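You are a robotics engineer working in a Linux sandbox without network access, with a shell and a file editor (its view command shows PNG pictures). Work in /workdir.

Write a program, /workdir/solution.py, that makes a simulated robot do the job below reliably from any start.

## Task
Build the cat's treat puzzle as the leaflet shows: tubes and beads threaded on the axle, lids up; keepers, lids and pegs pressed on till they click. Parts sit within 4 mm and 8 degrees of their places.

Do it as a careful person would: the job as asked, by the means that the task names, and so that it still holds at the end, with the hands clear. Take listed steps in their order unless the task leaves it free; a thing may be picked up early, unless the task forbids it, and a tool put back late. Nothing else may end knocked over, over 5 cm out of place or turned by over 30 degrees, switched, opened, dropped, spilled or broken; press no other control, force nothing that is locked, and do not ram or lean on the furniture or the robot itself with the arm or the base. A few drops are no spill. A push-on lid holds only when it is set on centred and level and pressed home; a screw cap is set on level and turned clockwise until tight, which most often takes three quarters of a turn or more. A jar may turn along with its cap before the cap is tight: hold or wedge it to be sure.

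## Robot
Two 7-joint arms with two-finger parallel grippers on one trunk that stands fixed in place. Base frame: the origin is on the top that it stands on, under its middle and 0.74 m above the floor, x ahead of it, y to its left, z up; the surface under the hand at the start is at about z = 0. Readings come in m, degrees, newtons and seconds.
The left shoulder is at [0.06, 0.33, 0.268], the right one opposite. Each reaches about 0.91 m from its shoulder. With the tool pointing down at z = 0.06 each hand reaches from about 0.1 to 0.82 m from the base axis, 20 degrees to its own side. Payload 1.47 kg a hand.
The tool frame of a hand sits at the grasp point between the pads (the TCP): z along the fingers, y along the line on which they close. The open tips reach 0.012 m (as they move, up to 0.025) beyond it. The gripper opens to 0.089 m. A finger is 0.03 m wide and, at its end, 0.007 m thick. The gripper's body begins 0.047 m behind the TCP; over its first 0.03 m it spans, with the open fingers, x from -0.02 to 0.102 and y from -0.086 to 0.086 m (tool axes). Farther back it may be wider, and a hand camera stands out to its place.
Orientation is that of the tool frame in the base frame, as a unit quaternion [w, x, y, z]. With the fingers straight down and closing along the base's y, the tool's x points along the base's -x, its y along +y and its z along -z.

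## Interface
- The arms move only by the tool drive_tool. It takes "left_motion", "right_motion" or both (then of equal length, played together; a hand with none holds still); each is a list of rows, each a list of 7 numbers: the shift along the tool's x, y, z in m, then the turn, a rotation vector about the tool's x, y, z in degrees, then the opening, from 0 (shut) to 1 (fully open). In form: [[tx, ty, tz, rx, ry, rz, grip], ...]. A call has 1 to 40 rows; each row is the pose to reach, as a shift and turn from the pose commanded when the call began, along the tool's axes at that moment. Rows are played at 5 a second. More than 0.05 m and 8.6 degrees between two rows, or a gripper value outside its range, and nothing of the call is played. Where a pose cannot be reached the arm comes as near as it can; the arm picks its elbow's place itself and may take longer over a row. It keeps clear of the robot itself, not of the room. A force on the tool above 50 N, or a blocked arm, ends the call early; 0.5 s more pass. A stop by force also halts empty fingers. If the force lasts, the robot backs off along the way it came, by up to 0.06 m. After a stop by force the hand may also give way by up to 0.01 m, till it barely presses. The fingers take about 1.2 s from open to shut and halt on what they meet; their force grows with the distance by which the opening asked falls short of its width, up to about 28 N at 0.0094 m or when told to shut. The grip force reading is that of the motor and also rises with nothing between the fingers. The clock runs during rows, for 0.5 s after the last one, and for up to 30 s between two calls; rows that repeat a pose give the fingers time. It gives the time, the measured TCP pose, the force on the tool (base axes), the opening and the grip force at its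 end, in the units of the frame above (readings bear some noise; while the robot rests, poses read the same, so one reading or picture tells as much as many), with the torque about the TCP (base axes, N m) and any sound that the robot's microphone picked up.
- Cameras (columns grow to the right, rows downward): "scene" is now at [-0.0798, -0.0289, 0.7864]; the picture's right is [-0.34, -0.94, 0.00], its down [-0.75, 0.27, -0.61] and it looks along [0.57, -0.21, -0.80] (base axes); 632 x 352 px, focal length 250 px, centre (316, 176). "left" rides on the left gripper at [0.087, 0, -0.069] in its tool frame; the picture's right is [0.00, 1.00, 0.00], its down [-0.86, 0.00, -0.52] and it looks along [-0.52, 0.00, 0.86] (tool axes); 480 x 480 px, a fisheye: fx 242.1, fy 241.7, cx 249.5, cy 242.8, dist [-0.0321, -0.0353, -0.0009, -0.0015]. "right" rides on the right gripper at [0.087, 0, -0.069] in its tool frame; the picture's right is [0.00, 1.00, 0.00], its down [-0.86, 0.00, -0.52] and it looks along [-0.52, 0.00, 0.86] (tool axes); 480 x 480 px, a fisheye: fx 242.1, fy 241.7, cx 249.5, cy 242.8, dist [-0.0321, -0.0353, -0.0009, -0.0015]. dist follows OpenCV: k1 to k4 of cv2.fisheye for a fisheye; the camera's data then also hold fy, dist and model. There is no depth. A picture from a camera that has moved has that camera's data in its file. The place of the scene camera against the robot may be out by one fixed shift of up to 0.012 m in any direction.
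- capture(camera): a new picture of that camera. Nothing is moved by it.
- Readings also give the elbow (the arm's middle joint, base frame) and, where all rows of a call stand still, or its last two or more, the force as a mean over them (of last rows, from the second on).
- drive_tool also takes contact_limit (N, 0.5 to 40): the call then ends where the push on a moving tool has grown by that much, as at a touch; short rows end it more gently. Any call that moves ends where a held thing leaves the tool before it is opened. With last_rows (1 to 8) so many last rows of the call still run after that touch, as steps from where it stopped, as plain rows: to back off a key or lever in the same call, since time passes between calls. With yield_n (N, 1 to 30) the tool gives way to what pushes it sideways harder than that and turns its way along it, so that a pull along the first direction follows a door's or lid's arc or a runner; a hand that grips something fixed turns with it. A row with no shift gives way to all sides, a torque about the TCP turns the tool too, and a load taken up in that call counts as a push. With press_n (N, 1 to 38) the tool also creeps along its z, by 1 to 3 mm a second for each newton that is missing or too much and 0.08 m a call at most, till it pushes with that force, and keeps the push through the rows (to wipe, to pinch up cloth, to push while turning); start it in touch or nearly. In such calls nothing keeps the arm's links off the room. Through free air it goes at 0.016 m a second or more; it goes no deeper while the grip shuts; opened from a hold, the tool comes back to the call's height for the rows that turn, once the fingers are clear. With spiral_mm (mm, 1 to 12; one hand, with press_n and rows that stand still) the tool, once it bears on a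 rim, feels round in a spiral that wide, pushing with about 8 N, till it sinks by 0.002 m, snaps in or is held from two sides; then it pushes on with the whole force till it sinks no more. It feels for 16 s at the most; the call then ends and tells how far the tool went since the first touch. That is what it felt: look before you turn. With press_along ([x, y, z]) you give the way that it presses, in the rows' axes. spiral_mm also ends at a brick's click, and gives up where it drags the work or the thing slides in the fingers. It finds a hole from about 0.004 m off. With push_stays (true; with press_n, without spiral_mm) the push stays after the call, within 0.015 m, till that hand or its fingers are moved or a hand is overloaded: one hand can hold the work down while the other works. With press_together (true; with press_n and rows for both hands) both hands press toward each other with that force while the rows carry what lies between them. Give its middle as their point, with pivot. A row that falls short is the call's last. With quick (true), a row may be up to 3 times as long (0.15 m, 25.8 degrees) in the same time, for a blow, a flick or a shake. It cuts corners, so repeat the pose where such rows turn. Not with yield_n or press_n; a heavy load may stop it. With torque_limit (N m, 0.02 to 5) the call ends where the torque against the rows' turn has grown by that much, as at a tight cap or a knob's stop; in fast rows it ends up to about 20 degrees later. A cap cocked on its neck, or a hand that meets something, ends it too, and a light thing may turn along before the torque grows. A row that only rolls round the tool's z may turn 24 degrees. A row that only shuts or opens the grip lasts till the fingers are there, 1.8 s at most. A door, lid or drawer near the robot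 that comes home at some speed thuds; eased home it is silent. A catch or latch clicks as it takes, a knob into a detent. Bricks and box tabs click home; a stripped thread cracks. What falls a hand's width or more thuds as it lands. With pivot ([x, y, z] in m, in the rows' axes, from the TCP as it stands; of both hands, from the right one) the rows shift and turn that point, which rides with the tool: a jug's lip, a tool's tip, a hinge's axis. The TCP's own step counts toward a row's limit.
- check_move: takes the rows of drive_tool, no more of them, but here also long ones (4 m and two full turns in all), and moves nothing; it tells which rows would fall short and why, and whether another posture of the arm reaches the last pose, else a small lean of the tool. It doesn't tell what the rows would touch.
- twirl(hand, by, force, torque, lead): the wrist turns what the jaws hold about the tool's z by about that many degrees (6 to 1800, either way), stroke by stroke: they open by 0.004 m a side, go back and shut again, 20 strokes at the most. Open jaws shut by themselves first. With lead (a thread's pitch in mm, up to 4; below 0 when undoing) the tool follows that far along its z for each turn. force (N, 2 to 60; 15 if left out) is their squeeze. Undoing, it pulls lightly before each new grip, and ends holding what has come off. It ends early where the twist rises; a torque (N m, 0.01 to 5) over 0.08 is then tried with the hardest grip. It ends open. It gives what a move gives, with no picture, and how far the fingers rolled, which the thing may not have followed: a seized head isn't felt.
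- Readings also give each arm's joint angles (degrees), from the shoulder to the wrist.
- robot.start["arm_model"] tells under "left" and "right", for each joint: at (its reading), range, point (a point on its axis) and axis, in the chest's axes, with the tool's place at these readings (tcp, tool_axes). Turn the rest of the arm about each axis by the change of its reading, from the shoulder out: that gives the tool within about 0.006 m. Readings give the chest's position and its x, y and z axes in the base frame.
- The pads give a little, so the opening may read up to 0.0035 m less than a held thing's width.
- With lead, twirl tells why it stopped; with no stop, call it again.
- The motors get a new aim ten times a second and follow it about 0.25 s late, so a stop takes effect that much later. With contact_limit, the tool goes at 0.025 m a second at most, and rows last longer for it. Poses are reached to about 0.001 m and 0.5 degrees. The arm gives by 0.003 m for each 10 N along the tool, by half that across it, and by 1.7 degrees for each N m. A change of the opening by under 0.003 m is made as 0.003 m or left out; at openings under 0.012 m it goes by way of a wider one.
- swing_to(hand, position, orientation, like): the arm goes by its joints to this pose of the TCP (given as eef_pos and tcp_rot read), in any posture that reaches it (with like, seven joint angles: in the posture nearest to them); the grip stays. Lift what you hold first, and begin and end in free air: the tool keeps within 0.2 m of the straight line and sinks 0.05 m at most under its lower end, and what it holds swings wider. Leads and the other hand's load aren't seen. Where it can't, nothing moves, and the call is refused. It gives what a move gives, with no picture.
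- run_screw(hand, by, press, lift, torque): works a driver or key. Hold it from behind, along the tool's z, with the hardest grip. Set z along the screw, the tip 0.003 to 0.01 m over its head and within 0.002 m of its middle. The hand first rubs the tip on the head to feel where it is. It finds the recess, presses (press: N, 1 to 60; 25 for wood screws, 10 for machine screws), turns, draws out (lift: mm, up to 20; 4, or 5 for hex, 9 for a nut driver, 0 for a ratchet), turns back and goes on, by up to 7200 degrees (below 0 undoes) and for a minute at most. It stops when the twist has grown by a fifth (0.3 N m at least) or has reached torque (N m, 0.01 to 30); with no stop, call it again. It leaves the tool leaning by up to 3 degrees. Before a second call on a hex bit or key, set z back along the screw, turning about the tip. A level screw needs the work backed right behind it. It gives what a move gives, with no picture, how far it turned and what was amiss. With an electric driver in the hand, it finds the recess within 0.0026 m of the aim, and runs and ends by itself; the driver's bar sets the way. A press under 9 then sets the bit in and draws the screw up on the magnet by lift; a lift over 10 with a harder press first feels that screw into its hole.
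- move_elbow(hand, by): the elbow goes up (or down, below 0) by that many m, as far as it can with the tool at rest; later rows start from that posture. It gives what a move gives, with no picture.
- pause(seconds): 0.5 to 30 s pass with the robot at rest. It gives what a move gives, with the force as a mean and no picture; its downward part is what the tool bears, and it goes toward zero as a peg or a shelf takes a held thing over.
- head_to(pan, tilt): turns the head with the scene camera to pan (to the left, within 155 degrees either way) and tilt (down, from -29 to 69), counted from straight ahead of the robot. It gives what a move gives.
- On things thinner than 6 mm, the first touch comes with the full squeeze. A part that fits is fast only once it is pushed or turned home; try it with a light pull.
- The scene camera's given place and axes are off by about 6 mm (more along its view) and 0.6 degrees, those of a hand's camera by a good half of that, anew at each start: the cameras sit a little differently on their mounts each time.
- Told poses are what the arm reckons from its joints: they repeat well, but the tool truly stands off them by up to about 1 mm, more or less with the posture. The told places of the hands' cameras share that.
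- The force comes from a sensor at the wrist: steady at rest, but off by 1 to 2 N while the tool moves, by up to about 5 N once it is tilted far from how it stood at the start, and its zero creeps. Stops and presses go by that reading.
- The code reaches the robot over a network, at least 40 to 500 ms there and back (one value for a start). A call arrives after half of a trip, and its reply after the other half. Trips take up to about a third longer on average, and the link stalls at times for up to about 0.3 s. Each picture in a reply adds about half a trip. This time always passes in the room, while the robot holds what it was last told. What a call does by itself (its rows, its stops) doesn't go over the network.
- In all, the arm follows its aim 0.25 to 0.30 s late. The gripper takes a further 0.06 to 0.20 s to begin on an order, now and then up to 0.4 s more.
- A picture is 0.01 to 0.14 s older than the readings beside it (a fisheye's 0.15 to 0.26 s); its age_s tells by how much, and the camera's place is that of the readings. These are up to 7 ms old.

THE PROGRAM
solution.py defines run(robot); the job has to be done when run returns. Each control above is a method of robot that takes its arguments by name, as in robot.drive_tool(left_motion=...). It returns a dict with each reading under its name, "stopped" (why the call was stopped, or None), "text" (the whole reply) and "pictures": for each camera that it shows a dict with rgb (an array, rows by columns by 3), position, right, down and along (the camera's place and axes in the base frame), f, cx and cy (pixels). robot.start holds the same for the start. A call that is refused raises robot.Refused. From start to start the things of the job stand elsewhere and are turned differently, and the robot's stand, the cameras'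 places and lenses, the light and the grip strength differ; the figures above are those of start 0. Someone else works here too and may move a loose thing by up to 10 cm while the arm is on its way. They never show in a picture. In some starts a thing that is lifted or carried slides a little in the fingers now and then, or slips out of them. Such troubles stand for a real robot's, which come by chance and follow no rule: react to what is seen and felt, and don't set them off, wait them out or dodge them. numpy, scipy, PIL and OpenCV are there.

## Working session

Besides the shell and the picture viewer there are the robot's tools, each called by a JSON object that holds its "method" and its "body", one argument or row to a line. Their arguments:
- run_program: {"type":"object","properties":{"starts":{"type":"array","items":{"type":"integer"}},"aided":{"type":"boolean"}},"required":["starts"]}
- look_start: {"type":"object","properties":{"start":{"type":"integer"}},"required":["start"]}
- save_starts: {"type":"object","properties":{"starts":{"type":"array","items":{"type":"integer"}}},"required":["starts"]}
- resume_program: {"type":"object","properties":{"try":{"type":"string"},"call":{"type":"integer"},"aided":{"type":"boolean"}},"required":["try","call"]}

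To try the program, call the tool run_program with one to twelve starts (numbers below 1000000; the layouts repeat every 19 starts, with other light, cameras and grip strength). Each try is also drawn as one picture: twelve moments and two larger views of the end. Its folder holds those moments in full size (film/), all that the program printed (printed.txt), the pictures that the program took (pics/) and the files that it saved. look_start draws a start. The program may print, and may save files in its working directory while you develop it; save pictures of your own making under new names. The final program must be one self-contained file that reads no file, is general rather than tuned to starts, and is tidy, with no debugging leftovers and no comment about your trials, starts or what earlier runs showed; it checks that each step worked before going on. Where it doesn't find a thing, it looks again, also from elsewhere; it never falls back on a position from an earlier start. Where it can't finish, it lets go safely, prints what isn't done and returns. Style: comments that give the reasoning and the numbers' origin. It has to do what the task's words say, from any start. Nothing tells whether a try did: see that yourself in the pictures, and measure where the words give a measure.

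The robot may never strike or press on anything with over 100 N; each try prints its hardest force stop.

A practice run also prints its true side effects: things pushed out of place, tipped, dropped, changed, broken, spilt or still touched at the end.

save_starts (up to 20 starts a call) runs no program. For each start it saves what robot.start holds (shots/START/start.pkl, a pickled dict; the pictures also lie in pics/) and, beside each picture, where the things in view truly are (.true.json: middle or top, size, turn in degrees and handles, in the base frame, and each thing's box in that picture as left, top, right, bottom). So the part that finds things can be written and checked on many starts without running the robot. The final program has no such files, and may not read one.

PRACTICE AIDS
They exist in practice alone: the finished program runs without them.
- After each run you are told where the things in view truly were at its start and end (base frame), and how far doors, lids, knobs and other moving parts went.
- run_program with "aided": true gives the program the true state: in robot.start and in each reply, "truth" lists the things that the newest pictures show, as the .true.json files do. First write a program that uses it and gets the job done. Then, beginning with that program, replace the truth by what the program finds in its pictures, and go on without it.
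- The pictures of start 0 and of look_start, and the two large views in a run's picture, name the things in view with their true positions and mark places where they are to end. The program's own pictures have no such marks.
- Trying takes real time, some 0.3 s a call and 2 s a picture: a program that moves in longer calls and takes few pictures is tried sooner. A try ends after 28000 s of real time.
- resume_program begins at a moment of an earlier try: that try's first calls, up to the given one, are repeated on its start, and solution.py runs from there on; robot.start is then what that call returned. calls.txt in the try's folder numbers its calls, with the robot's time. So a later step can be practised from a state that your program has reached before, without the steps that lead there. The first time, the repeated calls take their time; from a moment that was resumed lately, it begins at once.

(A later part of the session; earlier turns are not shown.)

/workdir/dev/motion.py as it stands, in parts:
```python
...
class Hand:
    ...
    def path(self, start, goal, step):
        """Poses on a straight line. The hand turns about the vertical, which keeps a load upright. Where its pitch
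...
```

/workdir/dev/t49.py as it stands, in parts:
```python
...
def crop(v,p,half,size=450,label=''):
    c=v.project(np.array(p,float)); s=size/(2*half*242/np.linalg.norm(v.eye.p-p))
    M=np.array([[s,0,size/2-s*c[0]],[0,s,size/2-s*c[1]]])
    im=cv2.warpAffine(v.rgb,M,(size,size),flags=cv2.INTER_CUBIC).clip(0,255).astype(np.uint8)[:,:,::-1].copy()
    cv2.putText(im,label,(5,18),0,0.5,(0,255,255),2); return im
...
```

```bash
cd /workdir && md5sum solution.py && wc -l solution.py && ls runs | tail -15 && ls runs/076_start7778
```

```text
32785c6c8118fae7f47632001956eec5  solution.py
2026 solution.py
074_start48211
074_start5003
074_start777777
074_start90017
075_start90017
076_start12345
076_start123460
076_start2001
076_start3010
076_start31416
076_start404040
076_start65432
076_start654321
076_start7778
076_start918273
calls.txt
film
film.png
pics
printed.txt
solution.py
```

View /workdir/runs/076_start7778/film.png

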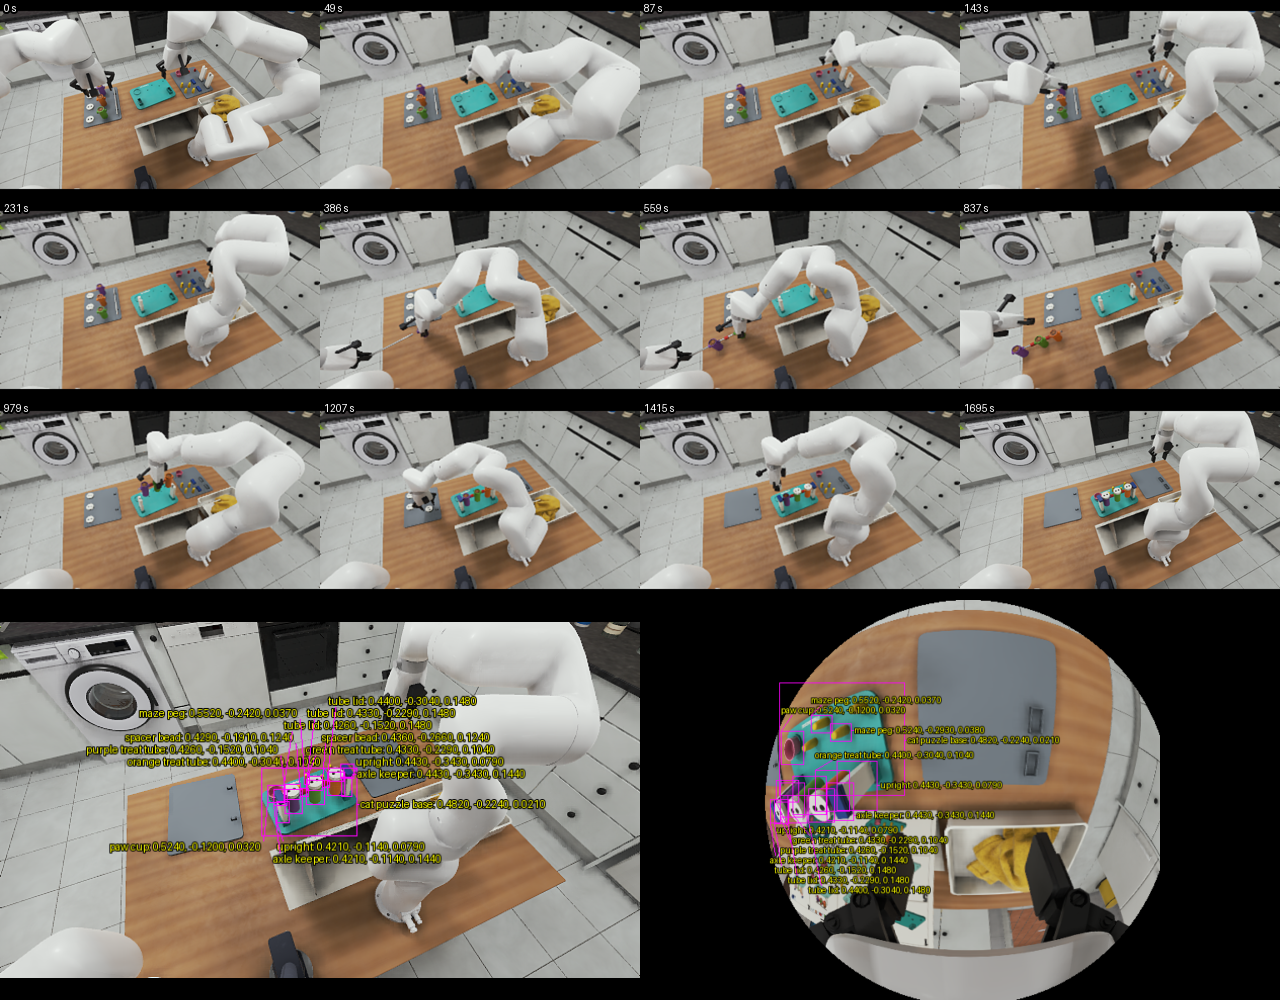

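```bash
cd /workdir && for d in runs/076_*; do echo "== $d  $(md5sum < $d/solution.py | cut -c1-8)"; cat $d/printed.txt | cut -c1-200 | tail -20; done; ls runs/076_start7778/film; grep -nE "open\(|imwrite|np\.save|pickle|truth|\.true" solution.py
```

```text
== runs/076_start12345  32785c6c
fit_lid: the lid is not where it seemed to be, or out of reach
The puzzle is built.
== runs/076_start123460  32785c6c
The puzzle is built.
== runs/076_start2001  32785c6c
The puzzle is built.
== runs/076_start3010  32785c6c
The puzzle is built.
== runs/076_start31416  32785c6c
set_out: the views of the base don't agree
The puzzle is built.
== runs/076_start404040  32785c6c
The puzzle is built.
== runs/076_start65432  32785c6c
The puzzle is built.
== runs/076_start654321  32785c6c
The puzzle is built.
== runs/076_start7778  32785c6c
set_out: the views of the base don't agree
hang_axle: the threaded axle has slid in the fingers
fit_lid: the lid slipped out of the fingers
The puzzle is built.
== runs/076_start918273  32785c6c
fit_lid: the lid is not where it seemed to be, or out of reach
The puzzle is built.
00_0s.png
01_49s.png
02_87s.png
03_143s.png
04_231s.png
05_386s.png
06_559s.png
07_837s.png
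08_979s.png
09_1207s.png
10_1415s.png
11_1695s.png
```

```bash
cd /workdir && python3 - <<'E'
import glob, os
from PIL import Image, ImageDraw
ds = sorted(glob.glob('runs/076_*'))
W,H=520,330
sheet = Image.new('RGB',(W*3,H*4))
for i,d in enumerate(ds):
    fs = sorted(glob.glob(d+'/film/*'))
    cand=[f for f in fs if Image.open(f).size[0]>Image.open(f).size[1]]
    f=cand[min(11,len(cand)-1)]
    im=Image.open(f).convert('RGB'); w,h=im.size
    im=im.crop((int(w*.2),int(h*.25),int(w*.8),int(h*.9))).resize((W,H),Image.LANCZOS)
    ImageDraw.Draw(im).text((5,5),os.path.basename(d)+' '+os.path.basename(f),fill=(255,0,0))
    sheet.paste(im,((i%3)*W,(i//3)*H))
sheet.save('dev/final076_ends.png')
E
```

```text
(no output)
```

View /workdir/dev/final076_ends.png

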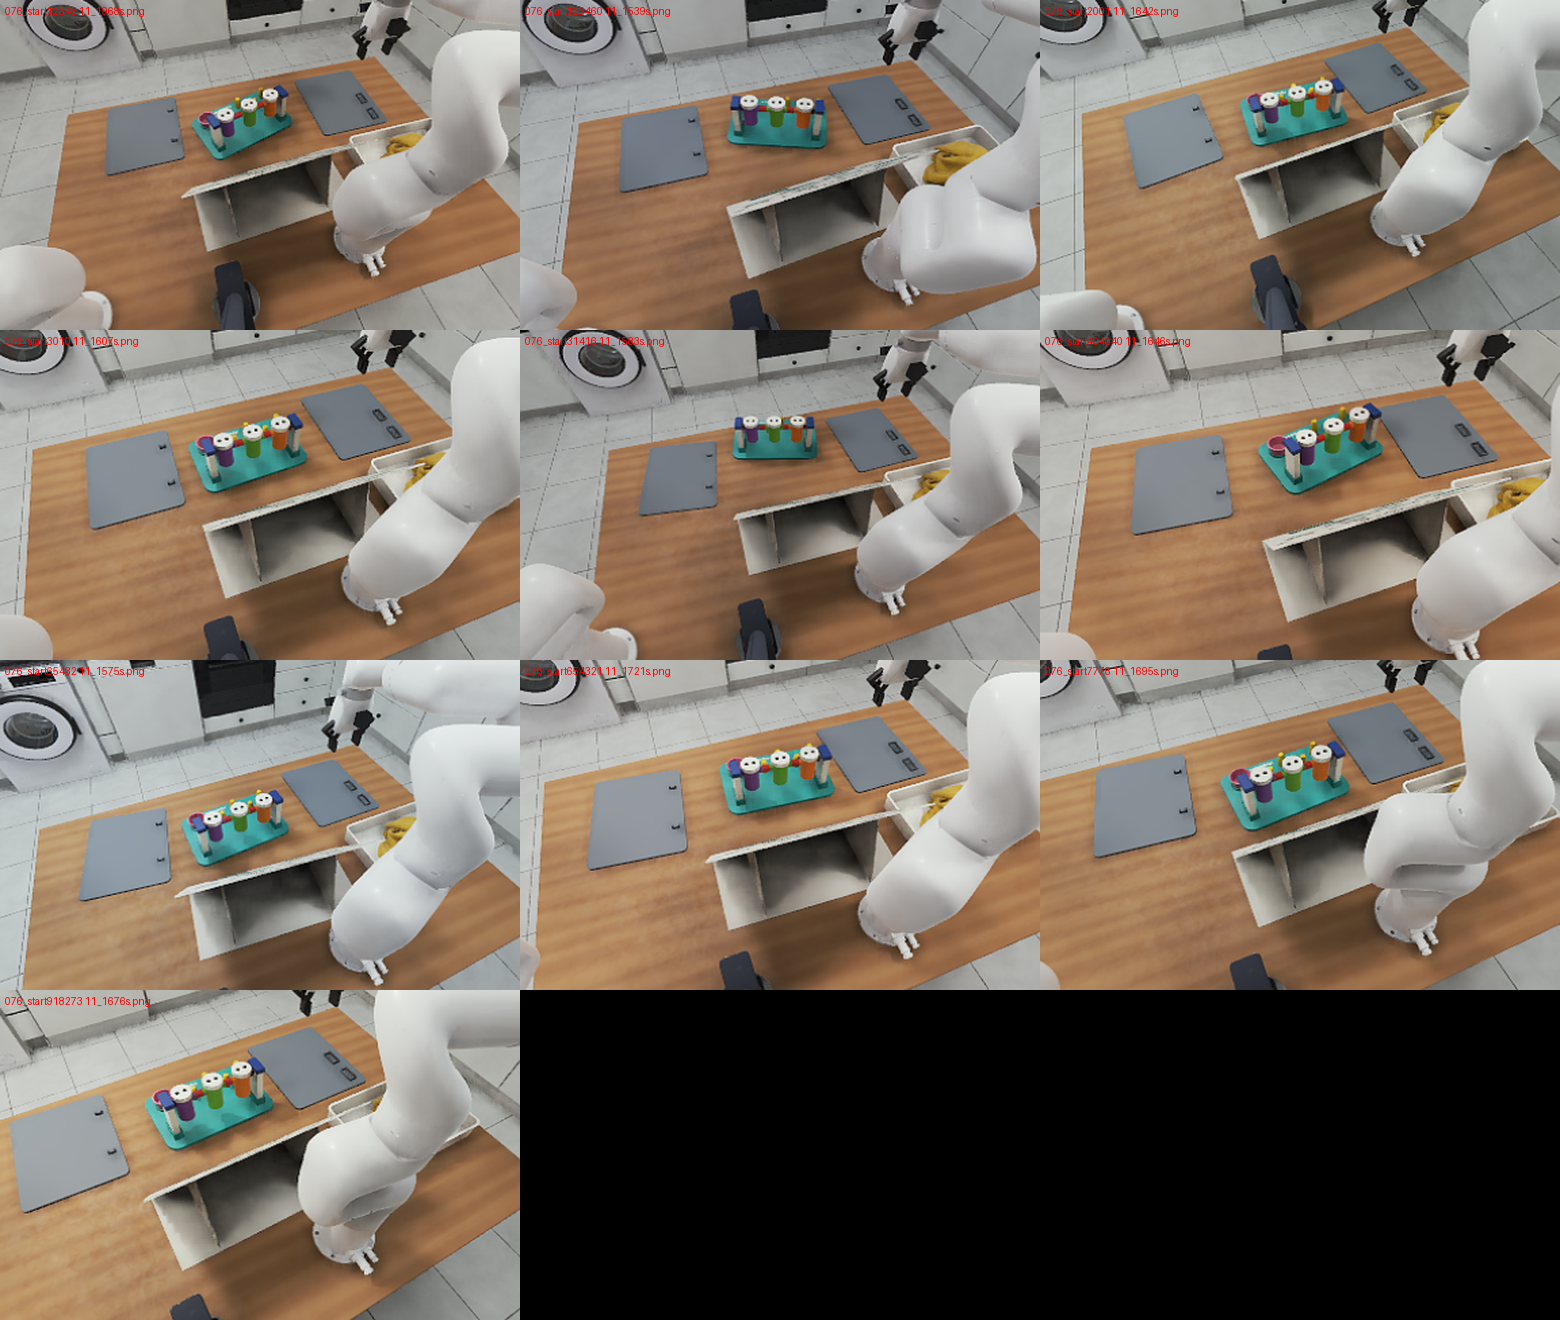

